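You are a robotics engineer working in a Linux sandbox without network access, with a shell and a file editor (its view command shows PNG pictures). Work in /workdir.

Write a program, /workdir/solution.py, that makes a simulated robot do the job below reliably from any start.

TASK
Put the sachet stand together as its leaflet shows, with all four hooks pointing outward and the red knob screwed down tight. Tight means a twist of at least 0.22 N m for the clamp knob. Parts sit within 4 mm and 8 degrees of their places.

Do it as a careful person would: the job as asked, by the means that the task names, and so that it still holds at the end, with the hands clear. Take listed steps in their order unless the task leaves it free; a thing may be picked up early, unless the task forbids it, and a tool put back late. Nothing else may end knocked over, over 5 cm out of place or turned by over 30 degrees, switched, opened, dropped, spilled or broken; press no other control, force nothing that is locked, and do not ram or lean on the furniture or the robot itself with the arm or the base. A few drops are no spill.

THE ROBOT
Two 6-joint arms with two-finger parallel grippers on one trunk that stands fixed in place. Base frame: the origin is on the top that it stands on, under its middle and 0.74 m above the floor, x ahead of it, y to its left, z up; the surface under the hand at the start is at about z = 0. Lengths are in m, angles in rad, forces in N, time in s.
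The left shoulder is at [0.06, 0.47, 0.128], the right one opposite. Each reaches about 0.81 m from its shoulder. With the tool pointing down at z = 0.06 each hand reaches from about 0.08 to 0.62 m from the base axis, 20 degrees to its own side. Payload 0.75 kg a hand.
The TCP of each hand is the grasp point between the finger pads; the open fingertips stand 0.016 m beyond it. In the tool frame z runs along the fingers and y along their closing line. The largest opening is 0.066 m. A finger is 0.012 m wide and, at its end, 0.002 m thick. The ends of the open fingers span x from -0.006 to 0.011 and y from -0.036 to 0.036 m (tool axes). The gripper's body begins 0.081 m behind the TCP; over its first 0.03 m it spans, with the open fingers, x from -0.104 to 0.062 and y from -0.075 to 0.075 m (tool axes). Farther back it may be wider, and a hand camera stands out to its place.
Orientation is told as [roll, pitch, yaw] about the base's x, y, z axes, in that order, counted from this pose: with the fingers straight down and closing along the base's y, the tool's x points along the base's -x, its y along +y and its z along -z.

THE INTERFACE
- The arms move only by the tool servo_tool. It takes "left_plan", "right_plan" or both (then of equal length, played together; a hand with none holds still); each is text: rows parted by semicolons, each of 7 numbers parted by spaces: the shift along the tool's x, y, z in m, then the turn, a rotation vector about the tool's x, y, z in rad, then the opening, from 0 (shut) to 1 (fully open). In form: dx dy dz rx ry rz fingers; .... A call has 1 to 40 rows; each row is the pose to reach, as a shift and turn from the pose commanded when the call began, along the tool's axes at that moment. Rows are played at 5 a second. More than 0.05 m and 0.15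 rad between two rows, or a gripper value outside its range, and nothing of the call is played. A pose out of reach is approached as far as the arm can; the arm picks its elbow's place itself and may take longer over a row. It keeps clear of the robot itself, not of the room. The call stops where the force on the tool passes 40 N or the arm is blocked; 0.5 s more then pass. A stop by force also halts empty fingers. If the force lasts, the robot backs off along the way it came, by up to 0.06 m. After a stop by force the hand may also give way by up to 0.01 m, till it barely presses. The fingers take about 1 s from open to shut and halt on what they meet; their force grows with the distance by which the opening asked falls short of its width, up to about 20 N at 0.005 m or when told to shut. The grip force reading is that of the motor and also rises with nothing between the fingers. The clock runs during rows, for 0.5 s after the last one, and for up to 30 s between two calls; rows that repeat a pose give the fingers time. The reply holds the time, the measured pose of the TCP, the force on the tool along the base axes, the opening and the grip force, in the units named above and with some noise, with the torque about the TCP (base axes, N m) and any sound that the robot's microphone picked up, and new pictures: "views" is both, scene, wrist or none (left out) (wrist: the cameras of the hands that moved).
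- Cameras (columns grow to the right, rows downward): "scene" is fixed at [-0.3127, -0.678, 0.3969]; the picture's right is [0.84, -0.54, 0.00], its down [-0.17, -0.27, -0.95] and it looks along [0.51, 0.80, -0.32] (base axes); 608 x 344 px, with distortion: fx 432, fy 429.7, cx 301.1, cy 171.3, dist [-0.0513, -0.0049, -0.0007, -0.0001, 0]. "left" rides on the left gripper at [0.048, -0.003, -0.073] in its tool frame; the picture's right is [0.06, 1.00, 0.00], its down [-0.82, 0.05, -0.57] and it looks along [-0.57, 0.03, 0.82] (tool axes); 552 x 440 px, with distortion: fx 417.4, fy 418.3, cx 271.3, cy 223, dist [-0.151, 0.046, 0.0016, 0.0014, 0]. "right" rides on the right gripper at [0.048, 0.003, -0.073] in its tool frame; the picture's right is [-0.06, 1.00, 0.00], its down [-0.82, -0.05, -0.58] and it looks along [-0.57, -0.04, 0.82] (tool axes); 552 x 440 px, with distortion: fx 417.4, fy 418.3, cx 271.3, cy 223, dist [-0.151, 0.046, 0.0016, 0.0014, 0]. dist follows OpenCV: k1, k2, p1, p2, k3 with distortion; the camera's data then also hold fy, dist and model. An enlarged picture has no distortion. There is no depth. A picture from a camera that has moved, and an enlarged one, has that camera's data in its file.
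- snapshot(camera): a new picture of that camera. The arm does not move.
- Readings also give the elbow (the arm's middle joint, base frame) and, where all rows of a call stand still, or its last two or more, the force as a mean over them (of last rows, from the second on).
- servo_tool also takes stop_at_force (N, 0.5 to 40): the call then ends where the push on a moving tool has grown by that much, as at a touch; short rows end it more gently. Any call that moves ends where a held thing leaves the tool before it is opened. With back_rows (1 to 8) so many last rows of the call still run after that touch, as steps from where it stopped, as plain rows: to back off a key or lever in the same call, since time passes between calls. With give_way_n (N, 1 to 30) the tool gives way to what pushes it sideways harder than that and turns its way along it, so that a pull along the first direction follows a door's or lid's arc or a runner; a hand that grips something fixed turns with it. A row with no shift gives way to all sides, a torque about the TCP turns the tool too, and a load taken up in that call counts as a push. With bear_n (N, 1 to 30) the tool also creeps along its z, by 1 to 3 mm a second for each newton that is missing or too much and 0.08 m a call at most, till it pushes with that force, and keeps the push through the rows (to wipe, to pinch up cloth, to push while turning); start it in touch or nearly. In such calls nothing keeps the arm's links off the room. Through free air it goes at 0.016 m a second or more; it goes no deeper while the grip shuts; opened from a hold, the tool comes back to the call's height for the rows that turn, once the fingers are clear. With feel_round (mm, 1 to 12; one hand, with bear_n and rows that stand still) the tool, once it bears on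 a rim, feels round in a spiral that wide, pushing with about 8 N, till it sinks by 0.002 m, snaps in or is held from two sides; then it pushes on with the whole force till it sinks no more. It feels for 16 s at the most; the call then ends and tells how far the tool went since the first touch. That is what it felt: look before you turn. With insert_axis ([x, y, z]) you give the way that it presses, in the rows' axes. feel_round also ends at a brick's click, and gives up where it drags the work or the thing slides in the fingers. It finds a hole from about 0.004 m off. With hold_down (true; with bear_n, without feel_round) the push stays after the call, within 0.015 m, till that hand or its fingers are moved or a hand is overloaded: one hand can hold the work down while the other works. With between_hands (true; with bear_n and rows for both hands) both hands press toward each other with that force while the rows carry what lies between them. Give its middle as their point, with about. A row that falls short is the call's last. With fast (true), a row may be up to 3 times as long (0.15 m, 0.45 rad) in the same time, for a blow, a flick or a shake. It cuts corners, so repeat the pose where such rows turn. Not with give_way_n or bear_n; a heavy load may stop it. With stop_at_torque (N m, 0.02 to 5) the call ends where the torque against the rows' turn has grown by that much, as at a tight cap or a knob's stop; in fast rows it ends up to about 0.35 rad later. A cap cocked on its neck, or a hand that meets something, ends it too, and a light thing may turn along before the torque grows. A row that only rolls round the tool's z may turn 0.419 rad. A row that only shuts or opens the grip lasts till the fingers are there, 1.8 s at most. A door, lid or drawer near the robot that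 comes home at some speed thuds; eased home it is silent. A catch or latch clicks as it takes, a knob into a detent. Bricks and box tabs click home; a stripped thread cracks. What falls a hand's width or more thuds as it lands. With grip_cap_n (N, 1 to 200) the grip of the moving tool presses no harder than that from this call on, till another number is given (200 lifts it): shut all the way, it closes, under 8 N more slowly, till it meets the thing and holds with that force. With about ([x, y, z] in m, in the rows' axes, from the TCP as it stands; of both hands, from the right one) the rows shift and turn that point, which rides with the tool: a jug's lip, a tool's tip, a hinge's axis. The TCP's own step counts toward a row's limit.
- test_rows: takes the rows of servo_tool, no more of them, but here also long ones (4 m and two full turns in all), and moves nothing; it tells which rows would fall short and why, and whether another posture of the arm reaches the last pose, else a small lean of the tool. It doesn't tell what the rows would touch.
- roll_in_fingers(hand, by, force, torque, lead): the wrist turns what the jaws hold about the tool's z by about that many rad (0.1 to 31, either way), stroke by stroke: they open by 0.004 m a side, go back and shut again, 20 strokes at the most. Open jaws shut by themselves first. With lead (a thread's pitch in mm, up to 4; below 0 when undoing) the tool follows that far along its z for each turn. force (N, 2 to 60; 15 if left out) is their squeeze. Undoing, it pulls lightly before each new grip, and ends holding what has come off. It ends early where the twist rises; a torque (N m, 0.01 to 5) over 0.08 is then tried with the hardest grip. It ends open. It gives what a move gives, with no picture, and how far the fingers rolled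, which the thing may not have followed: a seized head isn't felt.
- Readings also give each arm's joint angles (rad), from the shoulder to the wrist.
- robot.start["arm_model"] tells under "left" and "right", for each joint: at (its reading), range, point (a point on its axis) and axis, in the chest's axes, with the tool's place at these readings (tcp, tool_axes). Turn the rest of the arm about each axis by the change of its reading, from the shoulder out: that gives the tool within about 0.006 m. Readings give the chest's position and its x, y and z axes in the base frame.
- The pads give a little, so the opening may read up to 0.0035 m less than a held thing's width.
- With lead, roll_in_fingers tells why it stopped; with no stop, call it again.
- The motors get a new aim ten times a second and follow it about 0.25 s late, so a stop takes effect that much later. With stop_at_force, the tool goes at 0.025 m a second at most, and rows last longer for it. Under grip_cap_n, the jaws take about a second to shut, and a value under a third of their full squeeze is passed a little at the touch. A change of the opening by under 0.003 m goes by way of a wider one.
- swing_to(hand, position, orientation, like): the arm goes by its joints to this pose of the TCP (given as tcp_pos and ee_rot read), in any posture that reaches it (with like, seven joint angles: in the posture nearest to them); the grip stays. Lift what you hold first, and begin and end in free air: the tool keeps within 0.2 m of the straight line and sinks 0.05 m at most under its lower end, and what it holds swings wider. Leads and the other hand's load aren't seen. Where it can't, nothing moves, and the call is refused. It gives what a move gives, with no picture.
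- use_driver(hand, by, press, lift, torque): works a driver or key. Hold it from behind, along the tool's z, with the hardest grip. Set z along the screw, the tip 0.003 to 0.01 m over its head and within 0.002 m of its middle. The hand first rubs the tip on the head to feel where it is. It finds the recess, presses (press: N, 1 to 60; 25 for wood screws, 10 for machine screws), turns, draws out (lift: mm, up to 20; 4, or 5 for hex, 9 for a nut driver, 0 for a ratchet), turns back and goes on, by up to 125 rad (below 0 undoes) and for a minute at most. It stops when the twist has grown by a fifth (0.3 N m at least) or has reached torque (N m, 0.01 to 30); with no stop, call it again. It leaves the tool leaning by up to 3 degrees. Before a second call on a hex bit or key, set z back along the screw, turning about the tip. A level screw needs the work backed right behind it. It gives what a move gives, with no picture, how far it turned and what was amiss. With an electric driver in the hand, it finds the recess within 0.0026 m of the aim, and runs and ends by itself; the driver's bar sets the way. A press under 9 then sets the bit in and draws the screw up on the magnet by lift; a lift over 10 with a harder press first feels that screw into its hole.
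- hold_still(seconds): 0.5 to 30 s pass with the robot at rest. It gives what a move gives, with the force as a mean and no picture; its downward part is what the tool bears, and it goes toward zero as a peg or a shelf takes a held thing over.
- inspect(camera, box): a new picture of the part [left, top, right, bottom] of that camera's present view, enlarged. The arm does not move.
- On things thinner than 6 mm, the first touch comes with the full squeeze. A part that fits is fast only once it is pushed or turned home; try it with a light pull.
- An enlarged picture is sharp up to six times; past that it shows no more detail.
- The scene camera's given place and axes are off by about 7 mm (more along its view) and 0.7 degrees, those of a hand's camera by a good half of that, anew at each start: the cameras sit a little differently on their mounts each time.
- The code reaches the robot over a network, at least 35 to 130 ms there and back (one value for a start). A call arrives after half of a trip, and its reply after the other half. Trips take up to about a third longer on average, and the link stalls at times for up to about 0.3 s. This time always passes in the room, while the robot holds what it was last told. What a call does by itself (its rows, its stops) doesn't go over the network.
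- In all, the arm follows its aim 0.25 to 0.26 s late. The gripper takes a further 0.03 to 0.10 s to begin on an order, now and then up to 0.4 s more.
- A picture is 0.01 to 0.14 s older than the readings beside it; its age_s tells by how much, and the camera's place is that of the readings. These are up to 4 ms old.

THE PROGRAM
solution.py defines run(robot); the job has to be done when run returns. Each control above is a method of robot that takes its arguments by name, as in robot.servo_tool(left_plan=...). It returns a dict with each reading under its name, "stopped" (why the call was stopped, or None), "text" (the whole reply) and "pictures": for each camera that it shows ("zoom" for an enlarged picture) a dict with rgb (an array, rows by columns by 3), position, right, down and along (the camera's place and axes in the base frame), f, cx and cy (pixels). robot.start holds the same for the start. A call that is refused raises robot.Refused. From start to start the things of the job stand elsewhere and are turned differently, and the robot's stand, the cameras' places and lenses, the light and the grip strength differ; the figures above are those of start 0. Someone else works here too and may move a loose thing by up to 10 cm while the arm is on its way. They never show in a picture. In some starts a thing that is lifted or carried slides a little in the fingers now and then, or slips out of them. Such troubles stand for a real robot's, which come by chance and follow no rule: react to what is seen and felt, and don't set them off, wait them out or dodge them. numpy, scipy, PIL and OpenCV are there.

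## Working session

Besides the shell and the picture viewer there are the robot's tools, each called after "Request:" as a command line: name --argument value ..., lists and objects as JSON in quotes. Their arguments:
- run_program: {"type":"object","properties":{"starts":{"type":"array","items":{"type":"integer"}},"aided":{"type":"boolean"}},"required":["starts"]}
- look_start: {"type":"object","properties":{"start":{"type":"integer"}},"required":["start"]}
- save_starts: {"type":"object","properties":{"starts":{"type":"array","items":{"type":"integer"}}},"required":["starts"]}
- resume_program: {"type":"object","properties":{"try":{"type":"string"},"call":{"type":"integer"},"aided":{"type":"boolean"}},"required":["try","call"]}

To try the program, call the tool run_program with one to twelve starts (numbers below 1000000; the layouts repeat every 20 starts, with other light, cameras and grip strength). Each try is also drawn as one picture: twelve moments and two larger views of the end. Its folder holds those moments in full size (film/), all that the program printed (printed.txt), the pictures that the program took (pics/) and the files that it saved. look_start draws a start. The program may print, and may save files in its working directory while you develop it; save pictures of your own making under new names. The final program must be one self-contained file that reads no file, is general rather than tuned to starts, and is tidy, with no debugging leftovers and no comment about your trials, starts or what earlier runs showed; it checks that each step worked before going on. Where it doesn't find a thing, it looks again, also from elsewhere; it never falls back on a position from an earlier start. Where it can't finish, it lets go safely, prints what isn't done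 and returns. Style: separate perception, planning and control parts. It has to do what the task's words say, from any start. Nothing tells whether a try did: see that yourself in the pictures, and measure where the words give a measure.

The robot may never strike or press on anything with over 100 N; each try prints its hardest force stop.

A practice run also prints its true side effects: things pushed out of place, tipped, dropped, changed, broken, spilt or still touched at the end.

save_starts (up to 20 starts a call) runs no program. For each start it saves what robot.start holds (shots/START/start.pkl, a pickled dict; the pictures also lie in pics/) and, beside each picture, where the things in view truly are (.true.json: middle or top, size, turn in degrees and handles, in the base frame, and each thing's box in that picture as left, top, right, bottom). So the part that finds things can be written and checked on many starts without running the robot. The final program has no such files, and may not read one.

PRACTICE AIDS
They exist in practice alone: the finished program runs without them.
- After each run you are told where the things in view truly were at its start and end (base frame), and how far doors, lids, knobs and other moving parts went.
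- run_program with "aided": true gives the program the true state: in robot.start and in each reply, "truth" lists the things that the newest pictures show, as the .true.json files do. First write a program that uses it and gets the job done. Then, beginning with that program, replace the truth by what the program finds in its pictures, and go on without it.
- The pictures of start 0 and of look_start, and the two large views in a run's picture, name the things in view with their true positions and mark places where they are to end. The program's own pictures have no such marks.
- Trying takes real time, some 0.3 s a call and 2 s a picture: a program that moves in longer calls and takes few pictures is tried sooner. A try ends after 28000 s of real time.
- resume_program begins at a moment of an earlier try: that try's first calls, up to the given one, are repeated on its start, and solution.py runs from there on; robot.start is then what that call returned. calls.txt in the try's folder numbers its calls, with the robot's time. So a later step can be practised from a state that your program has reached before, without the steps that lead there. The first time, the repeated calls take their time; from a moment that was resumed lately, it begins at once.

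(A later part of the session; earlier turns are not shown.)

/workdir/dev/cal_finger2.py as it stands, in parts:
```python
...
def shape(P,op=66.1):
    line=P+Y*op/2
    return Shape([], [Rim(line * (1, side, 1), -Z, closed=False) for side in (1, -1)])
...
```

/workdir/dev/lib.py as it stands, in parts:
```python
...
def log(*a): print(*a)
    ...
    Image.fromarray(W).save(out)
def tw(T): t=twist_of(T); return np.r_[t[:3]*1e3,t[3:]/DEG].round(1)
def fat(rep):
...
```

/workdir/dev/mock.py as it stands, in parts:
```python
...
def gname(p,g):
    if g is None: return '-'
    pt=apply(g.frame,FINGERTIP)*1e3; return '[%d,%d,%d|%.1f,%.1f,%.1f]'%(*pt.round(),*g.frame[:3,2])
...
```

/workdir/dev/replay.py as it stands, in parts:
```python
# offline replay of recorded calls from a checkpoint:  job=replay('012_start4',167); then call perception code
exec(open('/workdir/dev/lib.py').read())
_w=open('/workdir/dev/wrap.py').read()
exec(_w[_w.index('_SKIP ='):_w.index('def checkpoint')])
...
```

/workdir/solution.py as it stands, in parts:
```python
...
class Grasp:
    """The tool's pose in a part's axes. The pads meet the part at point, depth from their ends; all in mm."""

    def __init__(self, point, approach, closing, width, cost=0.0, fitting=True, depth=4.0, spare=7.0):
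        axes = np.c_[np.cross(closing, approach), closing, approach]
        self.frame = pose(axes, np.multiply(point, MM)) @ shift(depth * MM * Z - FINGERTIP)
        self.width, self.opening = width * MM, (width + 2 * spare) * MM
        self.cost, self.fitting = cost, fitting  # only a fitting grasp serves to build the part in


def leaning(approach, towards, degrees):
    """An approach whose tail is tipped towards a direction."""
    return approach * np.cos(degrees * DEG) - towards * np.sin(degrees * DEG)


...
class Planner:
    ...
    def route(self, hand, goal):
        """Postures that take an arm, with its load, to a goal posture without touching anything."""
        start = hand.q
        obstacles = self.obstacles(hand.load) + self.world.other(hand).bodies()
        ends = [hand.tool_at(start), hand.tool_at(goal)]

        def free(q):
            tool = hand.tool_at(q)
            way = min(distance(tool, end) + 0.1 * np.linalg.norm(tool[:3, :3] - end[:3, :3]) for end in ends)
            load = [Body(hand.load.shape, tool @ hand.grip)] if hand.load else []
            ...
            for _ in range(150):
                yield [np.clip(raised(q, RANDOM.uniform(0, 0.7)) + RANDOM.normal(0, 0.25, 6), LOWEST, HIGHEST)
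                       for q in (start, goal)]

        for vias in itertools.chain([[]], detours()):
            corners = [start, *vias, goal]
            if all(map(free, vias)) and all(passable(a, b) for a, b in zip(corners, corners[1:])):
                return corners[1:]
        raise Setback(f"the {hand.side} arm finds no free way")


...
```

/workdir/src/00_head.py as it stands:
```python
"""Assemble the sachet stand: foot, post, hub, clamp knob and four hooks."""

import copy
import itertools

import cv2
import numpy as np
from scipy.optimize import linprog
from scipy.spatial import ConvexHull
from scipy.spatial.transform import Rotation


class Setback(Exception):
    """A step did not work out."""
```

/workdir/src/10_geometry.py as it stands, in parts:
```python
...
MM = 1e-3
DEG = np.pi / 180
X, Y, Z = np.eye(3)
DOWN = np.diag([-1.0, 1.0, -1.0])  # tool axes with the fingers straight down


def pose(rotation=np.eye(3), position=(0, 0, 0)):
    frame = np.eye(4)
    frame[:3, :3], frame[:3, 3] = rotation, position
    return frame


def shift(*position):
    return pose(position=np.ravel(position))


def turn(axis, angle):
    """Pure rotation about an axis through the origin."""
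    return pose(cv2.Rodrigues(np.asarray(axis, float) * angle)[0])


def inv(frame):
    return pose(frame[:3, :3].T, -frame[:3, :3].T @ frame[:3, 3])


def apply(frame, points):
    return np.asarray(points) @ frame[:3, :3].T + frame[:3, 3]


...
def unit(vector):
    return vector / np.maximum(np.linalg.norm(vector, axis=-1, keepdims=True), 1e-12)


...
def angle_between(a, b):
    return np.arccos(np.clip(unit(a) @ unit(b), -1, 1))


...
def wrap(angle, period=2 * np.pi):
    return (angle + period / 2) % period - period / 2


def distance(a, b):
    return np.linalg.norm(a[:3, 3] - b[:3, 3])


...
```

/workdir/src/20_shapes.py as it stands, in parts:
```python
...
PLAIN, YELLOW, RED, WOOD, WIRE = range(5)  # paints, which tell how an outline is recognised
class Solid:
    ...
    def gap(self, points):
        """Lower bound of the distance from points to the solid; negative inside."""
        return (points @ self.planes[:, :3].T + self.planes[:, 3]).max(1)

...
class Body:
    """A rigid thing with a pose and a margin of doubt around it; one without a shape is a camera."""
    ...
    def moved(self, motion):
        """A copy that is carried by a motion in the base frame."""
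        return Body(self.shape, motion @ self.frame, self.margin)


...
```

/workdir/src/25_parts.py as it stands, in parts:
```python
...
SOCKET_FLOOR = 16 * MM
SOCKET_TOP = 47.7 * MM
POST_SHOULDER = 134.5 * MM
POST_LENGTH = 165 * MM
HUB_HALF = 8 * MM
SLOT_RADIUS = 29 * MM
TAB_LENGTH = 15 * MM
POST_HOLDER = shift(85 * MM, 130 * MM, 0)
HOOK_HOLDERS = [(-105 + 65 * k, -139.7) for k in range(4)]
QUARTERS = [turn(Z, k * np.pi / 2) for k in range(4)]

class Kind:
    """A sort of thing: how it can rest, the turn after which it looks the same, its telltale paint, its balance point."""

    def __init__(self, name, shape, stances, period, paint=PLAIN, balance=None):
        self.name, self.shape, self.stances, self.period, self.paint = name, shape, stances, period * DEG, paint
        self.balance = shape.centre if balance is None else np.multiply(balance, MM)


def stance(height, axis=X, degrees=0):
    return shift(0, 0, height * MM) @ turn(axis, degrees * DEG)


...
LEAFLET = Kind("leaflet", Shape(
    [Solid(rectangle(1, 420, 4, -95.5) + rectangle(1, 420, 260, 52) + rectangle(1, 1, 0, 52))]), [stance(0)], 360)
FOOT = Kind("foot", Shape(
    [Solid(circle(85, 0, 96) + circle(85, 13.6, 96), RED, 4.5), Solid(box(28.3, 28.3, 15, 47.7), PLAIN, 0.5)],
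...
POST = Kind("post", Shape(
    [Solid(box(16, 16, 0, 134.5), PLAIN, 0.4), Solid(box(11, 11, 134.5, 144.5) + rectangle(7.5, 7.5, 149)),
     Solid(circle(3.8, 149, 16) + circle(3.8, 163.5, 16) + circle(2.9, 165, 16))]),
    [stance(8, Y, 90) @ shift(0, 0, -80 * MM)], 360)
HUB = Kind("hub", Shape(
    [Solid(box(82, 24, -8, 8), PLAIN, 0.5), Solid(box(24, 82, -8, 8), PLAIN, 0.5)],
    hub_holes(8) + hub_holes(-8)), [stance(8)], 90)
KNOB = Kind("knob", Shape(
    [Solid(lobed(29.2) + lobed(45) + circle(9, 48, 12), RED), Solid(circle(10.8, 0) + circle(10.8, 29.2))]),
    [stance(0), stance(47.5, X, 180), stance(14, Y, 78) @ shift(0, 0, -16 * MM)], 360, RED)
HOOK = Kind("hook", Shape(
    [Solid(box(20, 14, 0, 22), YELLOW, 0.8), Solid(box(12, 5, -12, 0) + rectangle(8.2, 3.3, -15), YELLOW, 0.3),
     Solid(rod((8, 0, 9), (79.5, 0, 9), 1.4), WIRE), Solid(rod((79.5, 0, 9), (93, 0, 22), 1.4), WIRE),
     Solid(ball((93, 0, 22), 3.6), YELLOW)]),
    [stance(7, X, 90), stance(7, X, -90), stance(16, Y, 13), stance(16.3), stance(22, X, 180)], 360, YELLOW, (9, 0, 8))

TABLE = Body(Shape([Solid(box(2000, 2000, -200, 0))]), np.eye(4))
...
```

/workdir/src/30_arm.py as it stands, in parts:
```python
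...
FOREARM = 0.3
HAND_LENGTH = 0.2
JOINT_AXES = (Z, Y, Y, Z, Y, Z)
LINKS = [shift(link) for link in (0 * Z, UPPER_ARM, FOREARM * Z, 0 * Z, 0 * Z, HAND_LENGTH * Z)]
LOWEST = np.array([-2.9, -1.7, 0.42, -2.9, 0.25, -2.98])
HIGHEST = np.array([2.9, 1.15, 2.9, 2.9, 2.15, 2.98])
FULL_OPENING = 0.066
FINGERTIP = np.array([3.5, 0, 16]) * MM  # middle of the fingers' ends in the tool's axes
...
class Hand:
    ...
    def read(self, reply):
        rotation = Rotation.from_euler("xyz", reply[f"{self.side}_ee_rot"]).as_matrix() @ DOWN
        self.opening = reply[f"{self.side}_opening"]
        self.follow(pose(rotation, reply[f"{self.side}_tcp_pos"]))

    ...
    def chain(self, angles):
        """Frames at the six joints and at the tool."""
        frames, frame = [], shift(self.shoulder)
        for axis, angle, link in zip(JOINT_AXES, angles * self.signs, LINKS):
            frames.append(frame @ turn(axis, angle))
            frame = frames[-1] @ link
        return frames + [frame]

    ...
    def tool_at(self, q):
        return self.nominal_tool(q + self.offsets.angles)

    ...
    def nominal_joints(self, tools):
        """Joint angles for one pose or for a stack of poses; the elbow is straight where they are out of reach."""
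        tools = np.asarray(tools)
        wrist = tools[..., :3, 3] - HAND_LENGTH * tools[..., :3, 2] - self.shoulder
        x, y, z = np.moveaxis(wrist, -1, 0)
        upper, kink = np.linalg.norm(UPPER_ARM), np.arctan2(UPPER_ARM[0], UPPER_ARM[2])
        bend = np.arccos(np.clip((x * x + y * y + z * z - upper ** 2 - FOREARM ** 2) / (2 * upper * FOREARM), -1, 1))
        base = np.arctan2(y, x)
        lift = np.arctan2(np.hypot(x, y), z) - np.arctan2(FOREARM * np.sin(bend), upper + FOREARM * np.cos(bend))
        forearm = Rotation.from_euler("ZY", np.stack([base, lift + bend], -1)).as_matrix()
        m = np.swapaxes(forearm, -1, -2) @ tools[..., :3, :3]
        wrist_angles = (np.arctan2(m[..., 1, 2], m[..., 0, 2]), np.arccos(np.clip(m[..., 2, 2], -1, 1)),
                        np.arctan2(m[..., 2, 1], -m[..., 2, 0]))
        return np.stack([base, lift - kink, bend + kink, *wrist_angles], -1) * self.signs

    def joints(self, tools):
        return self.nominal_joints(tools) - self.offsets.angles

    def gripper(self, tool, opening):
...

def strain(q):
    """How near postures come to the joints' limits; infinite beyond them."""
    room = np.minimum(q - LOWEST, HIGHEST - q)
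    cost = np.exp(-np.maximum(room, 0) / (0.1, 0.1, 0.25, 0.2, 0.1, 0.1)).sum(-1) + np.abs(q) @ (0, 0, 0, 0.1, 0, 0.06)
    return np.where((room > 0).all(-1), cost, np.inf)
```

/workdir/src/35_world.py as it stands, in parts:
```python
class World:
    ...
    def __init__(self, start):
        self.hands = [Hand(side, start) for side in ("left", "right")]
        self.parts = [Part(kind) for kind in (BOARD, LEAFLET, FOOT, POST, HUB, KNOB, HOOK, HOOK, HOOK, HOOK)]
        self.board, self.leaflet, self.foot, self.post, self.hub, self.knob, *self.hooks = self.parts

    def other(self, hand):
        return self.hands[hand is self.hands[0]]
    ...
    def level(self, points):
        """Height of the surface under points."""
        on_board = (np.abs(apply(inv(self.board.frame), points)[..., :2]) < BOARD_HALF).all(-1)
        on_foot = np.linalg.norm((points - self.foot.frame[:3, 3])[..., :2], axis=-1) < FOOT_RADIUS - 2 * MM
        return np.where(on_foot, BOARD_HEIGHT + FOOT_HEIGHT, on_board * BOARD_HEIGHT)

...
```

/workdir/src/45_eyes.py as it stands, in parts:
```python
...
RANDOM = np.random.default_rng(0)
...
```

```bash
cd /workdir && cp -r src tmp/src_ctx3 && python3 - <<'E'
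def sub(p,a,b,n=1):
    s=open(p).read(); assert s.count(a)>=1,(p,a); open(p,'w').write(s.replace(a,b) if n==0 else s.replace(a,b,n))
sub('src/00_head.py','import copy\nimport itertools','import copy\nimport functools\nimport itertools')
g='src/10_geometry.py'
sub(g,'''def pose(rotation=np.eye(3), position=(0, 0, 0)):
    frame = np.eye(4)
''','''def pose(rotation=np.eye(3), position=(0, 0, 0)):
    frame = IDENTITY.copy()
''')
sub(g,'X, Y, Z = np.eye(3)\n','X, Y, Z = np.eye(3)\nIDENTITY = np.eye(4)\n')
sub(g,'''def inv(frame):''','''def rotations(vectors):
    """Rotation matrices for a stack of rotation vectors."""
    return Rotation.from_rotvec(vectors.reshape(-1, 3)).as_matrix().reshape(*vectors.shape, 3)


def inv(frame):''')
sub(g,'return np.arccos(np.clip(unit(a) @ unit(b), -1, 1))','return np.arccos(np.clip((unit(a) * unit(b)).sum(-1), -1, 1))')
a='src/30_arm.py'
sub(a,'HAND_LENGTH = 0.2\n','HAND_LENGTH = 0.2\nREACH = 0.6025  # from the shoulder to the wrist, with the elbow just short of straight\n')
sub(a,'[-2.9, -1.7, 0.42, -2.9, 0.25, -2.98]','[-2.9, -1.7, 0.3, -2.9, 0.25, -2.98]')
sub(a,'''forearm = Rotation.from_euler("ZY", np.stack([base, lift + bend], -1)).as_matrix()''','''forearm = rotations(base[..., None] * Z) @ rotations((lift + bend)[..., None] * Y)''')
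sub(a,'''    def joints(self, tools):
        return self.nominal_joints(tools) - self.offsets.angles
''','''    def eased(self, tools, pivot=FINGERTIP):
        """Poses that lean about a point of the tool towards the shoulder, as far as it takes to reach them."""
        tools = np.array(tools)
        point = tools[..., :3, :3] @ pivot + tools[..., :3, 3]
        wrist, shoulder = tools[..., :3, 3] - HAND_LENGTH * tools[..., :3, 2] - point, self.shoulder - point
        a, b = np.linalg.norm(wrist, axis=-1), np.linalg.norm(shoulder, axis=-1)
        excess = angle_between(wrist, shoulder) - np.arccos(np.clip((a * a + b * b - REACH ** 2) / (2 * a * b), -1, 1))
        tools[..., :3, :3] = rotations(unit(np.cross(wrist, shoulder)) * np.maximum(excess, 0)[..., None]) @ tools[..., :3, :3]
        tools[..., :3, 3] = point - tools[..., :3, :3] @ pivot
        return tools

    def joints(self, tools):
        return self.nominal_joints(self.eased(tools)) - self.offsets.angles

    def postures(self, tools, most_lean):
        """Joint angles for a stack of poses, and how awkward they are; infinitely so if they lean too much."""
        q = self.joints(tools)
        lean = angle_between(tools[..., :3, 2], self.eased(tools)[..., :3, 2])
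        room = np.minimum(q - LOWEST, HIGHEST - q)
        cost = np.exp(-np.maximum(room, 0) / (0.1, 0.1, 0.3, 0.2, 0.1, 0.1)).sum(-1) + np.abs(q) @ (0, 0, 0, 0.1, 0, 0.06)
        return q, np.where((room > 0).all(-1) & (lean < most_lean), cost + 2 * lean / most_lean, np.inf)
''')
s=open(a).read(); s=s[:s.index('def strain(q)')].rstrip()+'\n'; open(a,'w').write(s)
p='src/25_parts.py'
sub(p,'[stance(8, Y, 90) @ shift(0, 0, -80 * MM)], 360)','[stance(8, Y, 90) @ shift(0, 0, -80 * MM), stance(0)], 360)')
sub(p,'TAB_LENGTH = 15 * MM\n','TAB_LENGTH = 15 * MM\nTHREAD_PITCH = 1.25 * MM\nTHREAD_LENGTH = 7.6 * MM  # how far the knob goes down from where its thread catches\n')
w='src/35_world.py'
sub(w,'''*self.hooks = self.parts
''','''*self.hooks = self.parts
        self.knob_tight = False
''')
E
cat > src/50_planning.py <<'E'

# ======================================================================================
# Planning: grasps and seats
# ======================================================================================


class Grasp:
    """The tool's pose in a part's axes. The pads meet the part at point, depth from their ends; all in mm."""

    def __init__(self, point, approach, closing, width, cost=0.0, fitting=True, depth=4.0, spare=7.0):
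        axes = np.c_[np.cross(closing, approach), closing, approach]
        self.frame = pose(axes, np.multiply(point, MM)) @ shift(depth * MM * Z - FINGERTIP)
        self.width, self.opening = width * MM, (width + 2 * spare) * MM
        self.cost, self.fitting = cost, fitting  # only a fitting grasp serves to build the part in


def leaning(approach, towards, degrees):
    """An approach whose tail is tipped towards a direction."""
    return approach * np.cos(degrees * DEG) - towards * np.sin(degrees * DEG)


def post_grasps():
    for quarter, lean, height in itertools.product(QUARTERS, (0, 20, -20, 40, -40, 65, -65, 90, -90), (116, 50)):
        side, closing = quarter[:3, 0], quarter[:3, 1]
        if height > 100 or abs(lean) > 30:
            yield Grasp((0, 0, height), leaning(-Z, side, lean), closing, 16, abs(lean - 10) / 100, height > 100,
                        8 - abs(lean) / 25, 9)


def hub_grasps():
    for quarter, lean, sign in itertools.product(QUARTERS, (0, 15, 30, 45, 70), (1, -1)):
        arm, closing = quarter[:3, 0], quarter[:3, 1]
        yield Grasp(30 * arm, leaning(-Z, arm, lean), sign * closing, 24, lean / 100, depth=4 - lean / 20)


def knob_grasps():
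    for yaw in (np.arange(8) + 0.5) * 45 * DEG:
        side, closing = turn(Z, yaw)[:3, :2].T
        yield Grasp(37 * Z - FINGERTIP[0] / MM * side, -Z, closing, 34.3, depth=7, spare=9)
        for lean in (25, -25, 50, -50, 90, -90):
            yield Grasp(37 * Z, leaning(-Z, side, lean), closing, 34.3, 0.5, False, 5)
        for lean in (0, 25, -25, 50, -50, 90, -90):
            yield Grasp(12 * Z, leaning(Z, side, lean), closing, 21.6, abs(lean) / 200, False, 6)


def hook_grasps():
    for sign in (1, -1):
        for lean in (-30, 0, 15, 30, 45):
            yield Grasp((0, 0, 11), leaning(-Z, X, lean), sign * Y, 14, 0.3 * (sign < 0), depth=5, spare=5)
        for roll, lean, x in itertools.product((0, 65, -65, 90, -90, 180), (-25, 0, 20, 40), (22, 62)):
            top, closing = turn(X, roll * DEG)[:3, 2], turn(X, roll * DEG)[:3, 1]
            if x > 50 or lean >= 0:
                cost = 0.3 + (sign > 0) * (x < 50) + 0.5 * (abs(roll) == 65) + abs(lean) / 100
                yield Grasp((x, 0, 9), leaning(-top, X, lean), sign * closing, 2.8, cost, x < 50, 3.5 - abs(lean) / 25)


class Joint:
    """How a kind of part is built in: its poses on its parent, and the way there in its own axes."""

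    def __init__(self, grasps, seats, entry, tip=0.0, aside=0.0):
        self.grasps, self.seats = list(grasps), seats
        self.entry = entry  # height over the seat at which the part first meets its parent
        self.tip = tip * Z  # the point that leads the way
        self.hover = np.array([aside, 0, entry + 0.012])
        self.start = np.array([aside / 10, 0, entry + 0.0025])


JOINTS = {
    POST: Joint(post_grasps(), [shift(SOCKET_FLOOR * Z) @ quarter for quarter in QUARTERS], SOCKET_TOP - SOCKET_FLOOR),
    HUB: Joint(hub_grasps(), [shift((POST_SHOULDER + HUB_HALF) * Z) @ quarter for quarter in QUARTERS],
               POST_LENGTH - POST_SHOULDER, -HUB_HALF),
    KNOB: Joint(knob_grasps(), [shift(HUB_HALF * Z) @ quarter for quarter in QUARTERS],
                POST_LENGTH - POST_SHOULDER - 2 * HUB_HALF),
    HOOK: Joint(hook_grasps(), [quarter @ shift(SLOT_RADIUS, 0, HUB_HALF) for quarter in QUARTERS],
                TAB_LENGTH, -TAB_LENGTH, 0.008),
}


# ======================================================================================
# Planning: who takes what, and by which way
# ======================================================================================

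STAND_OFF = 0.06  # from where a hand looks at a thing before it takes it
LIFT = 0.035 * Z
TRANSIT_ROOM = 0.018
HANDOVER_COST, RELAY_COST = 4.0, 6.0


def apart(a, b, room):
    room += a.margin + b.margin
    for one, other in ((a, b), (b, a)):
        into = inv(other.frame) @ one.frame
        centre = apply(into, one.shape.centre)
        solids = [solid for solid in other.shape.solids if solid.gap(centre) < one.shape.radius + room]
        if not solids:
            return True
        points = apply(into, one.shape.probes)
        if any(solid.gap(points).min() < room for solid in solids):
            return False
    return True


def touched(bodies, others, room=0.0):
    """Yield those of the others that come nearer than room to one of the bodies."""
    if others:
        (here, sizes), (there, other_sizes) = (
            (np.array([body.centre for body in group]), np.array([body.shape.radius + body.margin for body in group]))
            for group in (bodies, others))
        near = np.linalg.norm(there[:, None] - here, axis=2) < other_sizes[:, None] + sizes + room
        for other, row in zip(others, near):
            if any(close and not apart(body, other, room) for body, close in zip(bodies, row)):
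                yield other


def clear(bodies, others, room=0.0):
    return next(touched(bodies, others, room), None) is None


def cheapest(choices):
    """The entry of least cost, which comes first in each; None if all cost infinitely much."""
    return min((choice for choice in choices if choice[0] < np.inf), key=lambda choice: choice[0], default=None)


def by_cost(costs):
    return sorted(costs.items(), key=lambda item: item[1])


def random_frames(count, low, high, rotation_vectors):
    frames = np.tile(IDENTITY, (count, 1, 1))
    frames[:, :3, :3], frames[:, :3, 3] = rotations(rotation_vectors), RANDOM.uniform(low, high, (count, 3))
    return frames


class Planner:
    """A way is a hand with a grasp."""

    def __init__(self, world):
        self.world = world
        self.doubts = {}  # what is added to the cost of ways that have failed

    def doubt(self, hand, grasp):
        self.doubts[hand, grasp] = self.doubts.get((hand, grasp), 0) + 0.7

    def obstacles(self, *without):
        return [TABLE, *self.world.things(*without)]

    @staticmethod
    def approaches(hand, tools, lift):
        """Postures at each of some poses, halfway back, at the stand-off and lifted, and the cost of each four."""
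        nearby = np.stack([tools, tools @ shift(-STAND_OFF / 2 * Z), tools @ shift(-STAND_OFF * Z), shift(lift) @ tools], 1)
        postures, costs = hand.postures(nearby, np.array([4, 14, 16, 10]) * DEG)
        smooth = np.abs(postures - postures[:, :1]).max((1, 2)) < 1.0
        return postures, np.where(smooth, costs @ (0.6, 0.1, 0.1, 0.2), np.inf)

    def hindrance(self, hand, postures, opening, things, maybe=(), slack=0.0):
        """Cost of the things near an approach, and which of the things that may be there are in its way."""
        blockers = set()
        for k, q in enumerate(postures):
            bodies = hand.bodies(q, FULL_OPENING if k == 2 else opening)
            for group, room in ((bodies[:2], -1.5 * MM - slack), (bodies[2:], -slack)):
                if not clear(group, things, room):
                    return np.inf, blockers
                blockers.update(touched(group, [thing for thing in maybe if thing not in blockers], room))
        bodies = hand.bodies(postures[0], opening)
        upright = [thing for thing in things if thing not in (TABLE, self.world.board)]
        return 0.6 * (not clear(bodies[:2], upright, 1 * MM)) + 0.4 * (not clear(bodies[2:], things, 6 * MM)), blockers

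    def ways(self, grasps, frame, lift, things, maybe=()):
        """The ways of holding a part at a pose, each with its cost and its blockers."""
        found = {}
        for hand in self.world.hands:
            tools = frame @ np.array([grasp.frame for grasp in grasps])
            for grasp, postures, cost in zip(grasps, *self.approaches(hand, tools, lift)):
                if cost < np.inf:
                    more, blockers = self.hindrance(hand, postures, grasp.opening, things, maybe)
                    if more < np.inf:
                        found[hand, grasp] = cost + more + grasp.cost + self.doubts.get((hand, grasp), 0), blockers
        return found

    def starts(self, part, things, maybe=()):
        return self.ways(JOINTS[part.kind].grasps, part.frame, LIFT, things, maybe)

    def finishes(self, kind, goal, things, maybe=()):
        joint = JOINTS[kind]
        return self.ways([grasp for grasp in joint.grasps if grasp.fitting], goal, goal[:3, :3] @ joint.hover, things, maybe)

    def final_costs(self, part, goals):
        """For each way that can take a part to one of the goals, what that costs."""
        costs = {}
        for goal in goals:
            for way, (cost, _) in self.finishes(part.kind, goal, self.obstacles(part)).items():
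                costs[way] = min(cost, costs.get(way, np.inf))
        return costs

    @functools.lru_cache(maxsize=None)
    def compatible(self, giving, taking):
        """Whether a hand can come to one grasp while the other hand is at another, and whether that one can leave."""
        gripper = self.world.hands[0].gripper
        return all(clear(gripper(moving.frame @ shift(-back * Z), moving.opening), gripper(still.frame, still.width), 1 * MM)
                   for moving, still in ((taking, giving), (giving, taking)) for back in (0, STAND_OFF / 2, STAND_OFF))

    def onward(self, way, finishes):
        """Cost of getting a part that is held in a way to its seat: straight, through the other hand or by the table."""
        best = min(finishes.get(way, np.inf), RELAY_COST + min(finishes.values(), default=np.inf))
        for (hand, grasp), cost in by_cost(finishes):
            if cost + HANDOVER_COST >= best:
                break
            if hand is not way[0] and self.compatible(way[1], grasp):
                return cost + HANDOVER_COST
        return best

    def next_pick(self, parts, goals):
        """The part to take next, the way and the index of its goal, so that the parts after it stay within reach."""
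        things = self.obstacles(*parts)
        seated = [Body(parts[0].shape, goal) for goal in goals]
        maybe = [*parts, *seated] if len(parts) > 1 else []
        ways = {part: self.starts(part, things, [other for other in maybe if other is not part]) for part in parts}
        for body in seated:
            ways[body] = self.finishes(parts[0].kind, body.frame, things, [other for other in maybe if other is not body])

        @functools.lru_cache(maxsize=None)
        def rest(loose, free):
            if not loose:
                return 0.0,
            present, choices = loose | set(seated) - free, []
            for part, body in itertools.product(sorted(loose, key=parts.index), sorted(free, key=seated.index)):
                starts, finishes = ({way: cost for way, (cost, blockers) in ways[end].items()
                                     if not blockers & present - {part}} for end in (part, body))
                best = cheapest((cost + self.onward(way, finishes), way) for way, cost in by_cost(starts)[:25])
                if best:
                    later = rest(loose - {part}, free - {body})
                    choices.append((1.05 * best[0] + (later[0] if later else 50 * len(loose)), part, best[1], seated.index(body)))
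            return cheapest(choices)

        choice = rest(frozenset(parts), frozenset(seated))
        if not choice:
            raise Setback(f"no hand can take the {parts[0].kind.name} to its place")
        log("plan", round(choice[0], 1), choice[1].kind.name, choice[2][0].side, gname(choice[2][1]), "goal", choice[3])  #D
        return choice[1:]

    def placing(self, hand, goals):
        """Index of the goal that suits a hand's present hold best, or None if it suits none."""
        hover, things = JOINTS[hand.load.kind].hover, self.obstacles(hand.load)
        choices = []
        for k, goal in enumerate(goals if hand.grasp.fitting else []):
            (postures,), (cost,) = self.approaches(hand, (goal @ inv(hand.grip))[None], goal[:3, :3] @ hover)
            if cost < np.inf:
                choices.append((cost + self.hindrance(hand, postures, hand.grasp.opening, things, slack=2.5 * MM)[0], k))
        best = cheapest(choices)
        return best and best[1]

    def meeting(self, giver, finishes):
        """The taker's grasp and the giver's pose for passing a part from hand to hand, or None."""
        taker, part, count = self.world.other(giver), giver.load, 8000
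        tools = random_frames(count, (0.14, -0.22, 0.15), (0.4, 0.22, 0.38), Rotation.random(count, RANDOM).as_rotvec())
        giving, giving_costs = self.approaches(giver, tools, 0 * Z)
        things = self.obstacles(part)
        for (hand, grasp), _ in by_cost(finishes):
            if hand is taker and self.compatible(giver.grasp, grasp):
                taking, costs = self.approaches(taker, tools @ giver.grip @ grasp.frame, 0 * Z)
                costs += giving_costs + 4 * tools[:, 2, 3]
                for k in np.argsort(costs)[:min(60, np.isfinite(costs).sum())]:
                    near, far = ([giver.bodies(giving[k, i]), taker.bodies(taking[k, i], FULL_OPENING)] for i in (0, 2))
                    if (clear(near[0][2:], near[1][2:], 0.012) and clear(near[0], far[1]) and clear(near[1][2:], far[0])
                            and clear([Body(part.shape, tools[k] @ giver.grip), *sum(near + far, [])], things, 0.025)):
                        return grasp, tools[k]
        return None

    def resting_place(self, hand, finishes):
        """Where to set a load down so that it can be taken up again in one of the finishing ways, or just safely."""
        part, world, count = hand.load, self.world, 3000
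        things = self.obstacles(part)
        stances = RANDOM.integers(len(part.kind.stances), size=count)
        frames = random_frames(count, (0.08, -0.3, 0), (0.45, 0.3, 0), RANDOM.uniform(-np.pi, np.pi, (count, 1)) * Z)
        frames[:, 2, 3] = world.level(frames[:, :3, 3])
        frames = frames @ np.array(part.kind.stances)[stances]
        putting, costs = self.approaches(hand, frames @ inv(hand.grip), LIFT)
        costs += part.kind.wobbles[stances]
        frames, putting, costs = (column[np.isfinite(costs)] for column in (frames, putting, costs))
        onward = {way: self.onward(way, finishes) for way in itertools.product(world.hands, JOINTS[part.kind].grasps)}
        choices = [(cost + 50, k, None, None) for k, cost in enumerate(costs)]
        for (taker, grasp), later in by_cost(onward):
            if later < RELAY_COST + min(finishes.values(), default=0):
                taking, more = self.approaches(taker, frames @ grasp.frame, LIFT)
                more += costs + later + grasp.cost + self.doubts.get((taker, grasp), 0)
                choices += [(more[k], k, (taker, taking[k], grasp.opening), grasp) for k in np.flatnonzero(np.isfinite(more))]

        @functools.lru_cache(maxsize=None)
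        def fits(k):
            body = Body(part.shape, frames[k])
            around = np.concatenate([apply(body.frame, part.shape.points) + 0.012 * side for side in (X, -X, Y, -Y)])
            levels = np.r_[world.level(around), world.level(body.centre)]
            return (np.ptp(levels) == 0 and clear([body], things[1:3] + things[4:], 0.02)
                    and clear([body.moved(shift(0.005 * Z))], [world.board])
                    and self.hindrance(hand, putting[k], hand.grasp.opening, things, slack=1.5 * MM)[0] < 0.5)

        for _, k, taking, _ in sorted(choices, key=lambda choice: choice[0]):
            if fits(k) and (not taking or self.hindrance(*taking, things)[0] < 0.5):
                return frames[k]
        raise Setback(f"there is no place to put the {part.kind.name} down")

    def route(self, hand, goal):
        """Postures that take an arm, with its load, to a goal posture without touching anything."""
        start = hand.q
        obstacles = self.obstacles(hand.load) + self.world.other(hand).bodies()
        ends = [hand.tool_at(start), hand.tool_at(goal)]

        def free(q):
            tool = hand.tool_at(q)
            way = min(distance(tool, end) + 0.1 * np.linalg.norm(tool[:3, :3] - end[:3, :3]) for end in ends)
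            load = [Body(hand.load.shape, tool @ hand.grip)] if hand.load else []
            return way < 5 * MM or clear(hand.bodies(q) + load, obstacles, min(TRANSIT_ROOM, 0.25 * way - 4 * MM))

        def passable(a, b):
            count = int(np.abs(b - a) @ (0.6, 0.6, 0.5, 0.25, 0.25, 0.12) / 0.015) + 2
            return all(free(a + (b - a) * share) for share in RANDOM.permutation(np.linspace(0, 1, count)))

        def raised(q, angle):
            return np.clip(q - np.array([0, angle, 0, 0, 0, 0]), LOWEST, HIGHEST)

        def detours():
            for angle in (0.15, 0.3, 0.55):
                yield from ([raised(start, angle)], [raised(goal, angle)], [raised(start, angle), raised(goal, angle)])
            for _ in range(300):
                yield [np.clip(raised(q, RANDOM.uniform(0, 0.7)) + RANDOM.normal(0, 0.25, 6), LOWEST, HIGHEST)
                       for q in (start, goal)]

        for vias in itertools.chain([[]], detours()):
            corners = [start, *vias, goal]
            if all(map(free, vias)) and all(passable(a, b) for a, b in zip(corners, corners[1:])):
                return corners[1:]
        raise Setback(f"the {hand.side} arm finds no free way")
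E
python3 - <<'E'
def sub(p,a,b,n=1):
    s=open(p).read(); assert s.count(a)>=1,(p,a); open(p,'w').write(s.replace(a,b) if n==0 else s.replace(a,b,n))
sub('/workdir/src/20_shapes.py','(points @ self.planes[:, :3].T + self.planes[:, 3]).max(1)','(points @ self.planes[:, :3].T + self.planes[:, 3]).max(-1)')
p='/workdir/src/25_parts.py'
sub(p,'''    """A sort of thing: how it can rest, the turn after which it looks the same, its telltale paint, its balance point."""

    def __init__(self, name, shape, stances, period, paint=PLAIN, balance=None):
        self.name, self.shape, self.stances, self.period, self.paint = name, shape, stances, period * DEG, paint
''','''    """A sort of thing: how it can rest and how unsteadily, the turn after which it looks the same, its telltale paint."""

    def __init__(self, name, shape, stances, period, paint=PLAIN, balance=None, wobbles=(0,)):
        self.name, self.shape, self.stances, self.period, self.paint = name, shape, stances, period * DEG, paint
        self.wobbles = np.array(wobbles, float)
''')
sub(p,'stance(0)], 360)\nHUB','stance(0)], 360, wobbles=(0, np.inf))\nHUB')
sub(p,'shift(0, 0, -16 * MM)], 360, RED)','shift(0, 0, -16 * MM)], 360, RED, wobbles=(0, 0, 8))')
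sub(p,'360, YELLOW, (9, 0, 8))','360, YELLOW, (9, 0, 8),\n    (0, 0, 3, np.inf, 3))')
for f in ('/workdir/dev/lib.py','/workdir/dev/wrap.py'):
    sub(f,'def tw(T)','''def gname(g): return '[%d,%d,%d|%.1f,%.1f,%.1f|x%+.1f]'%(*(apply(g.frame,FINGERTIP)*1e3).round(),*g.frame[:3,2],g.frame[0,0])
def tw(T)''')
E
python3 -c "import scipy,numpy,cv2,sys;print(scipy.__version__,numpy.__version__,cv2.__version__,sys.version)"
```

```text
1.16.1 2.3.5 4.12.0 3.13.15 (main, Aug  5 2026, 12:25:43) [GCC 15.3.0]
```

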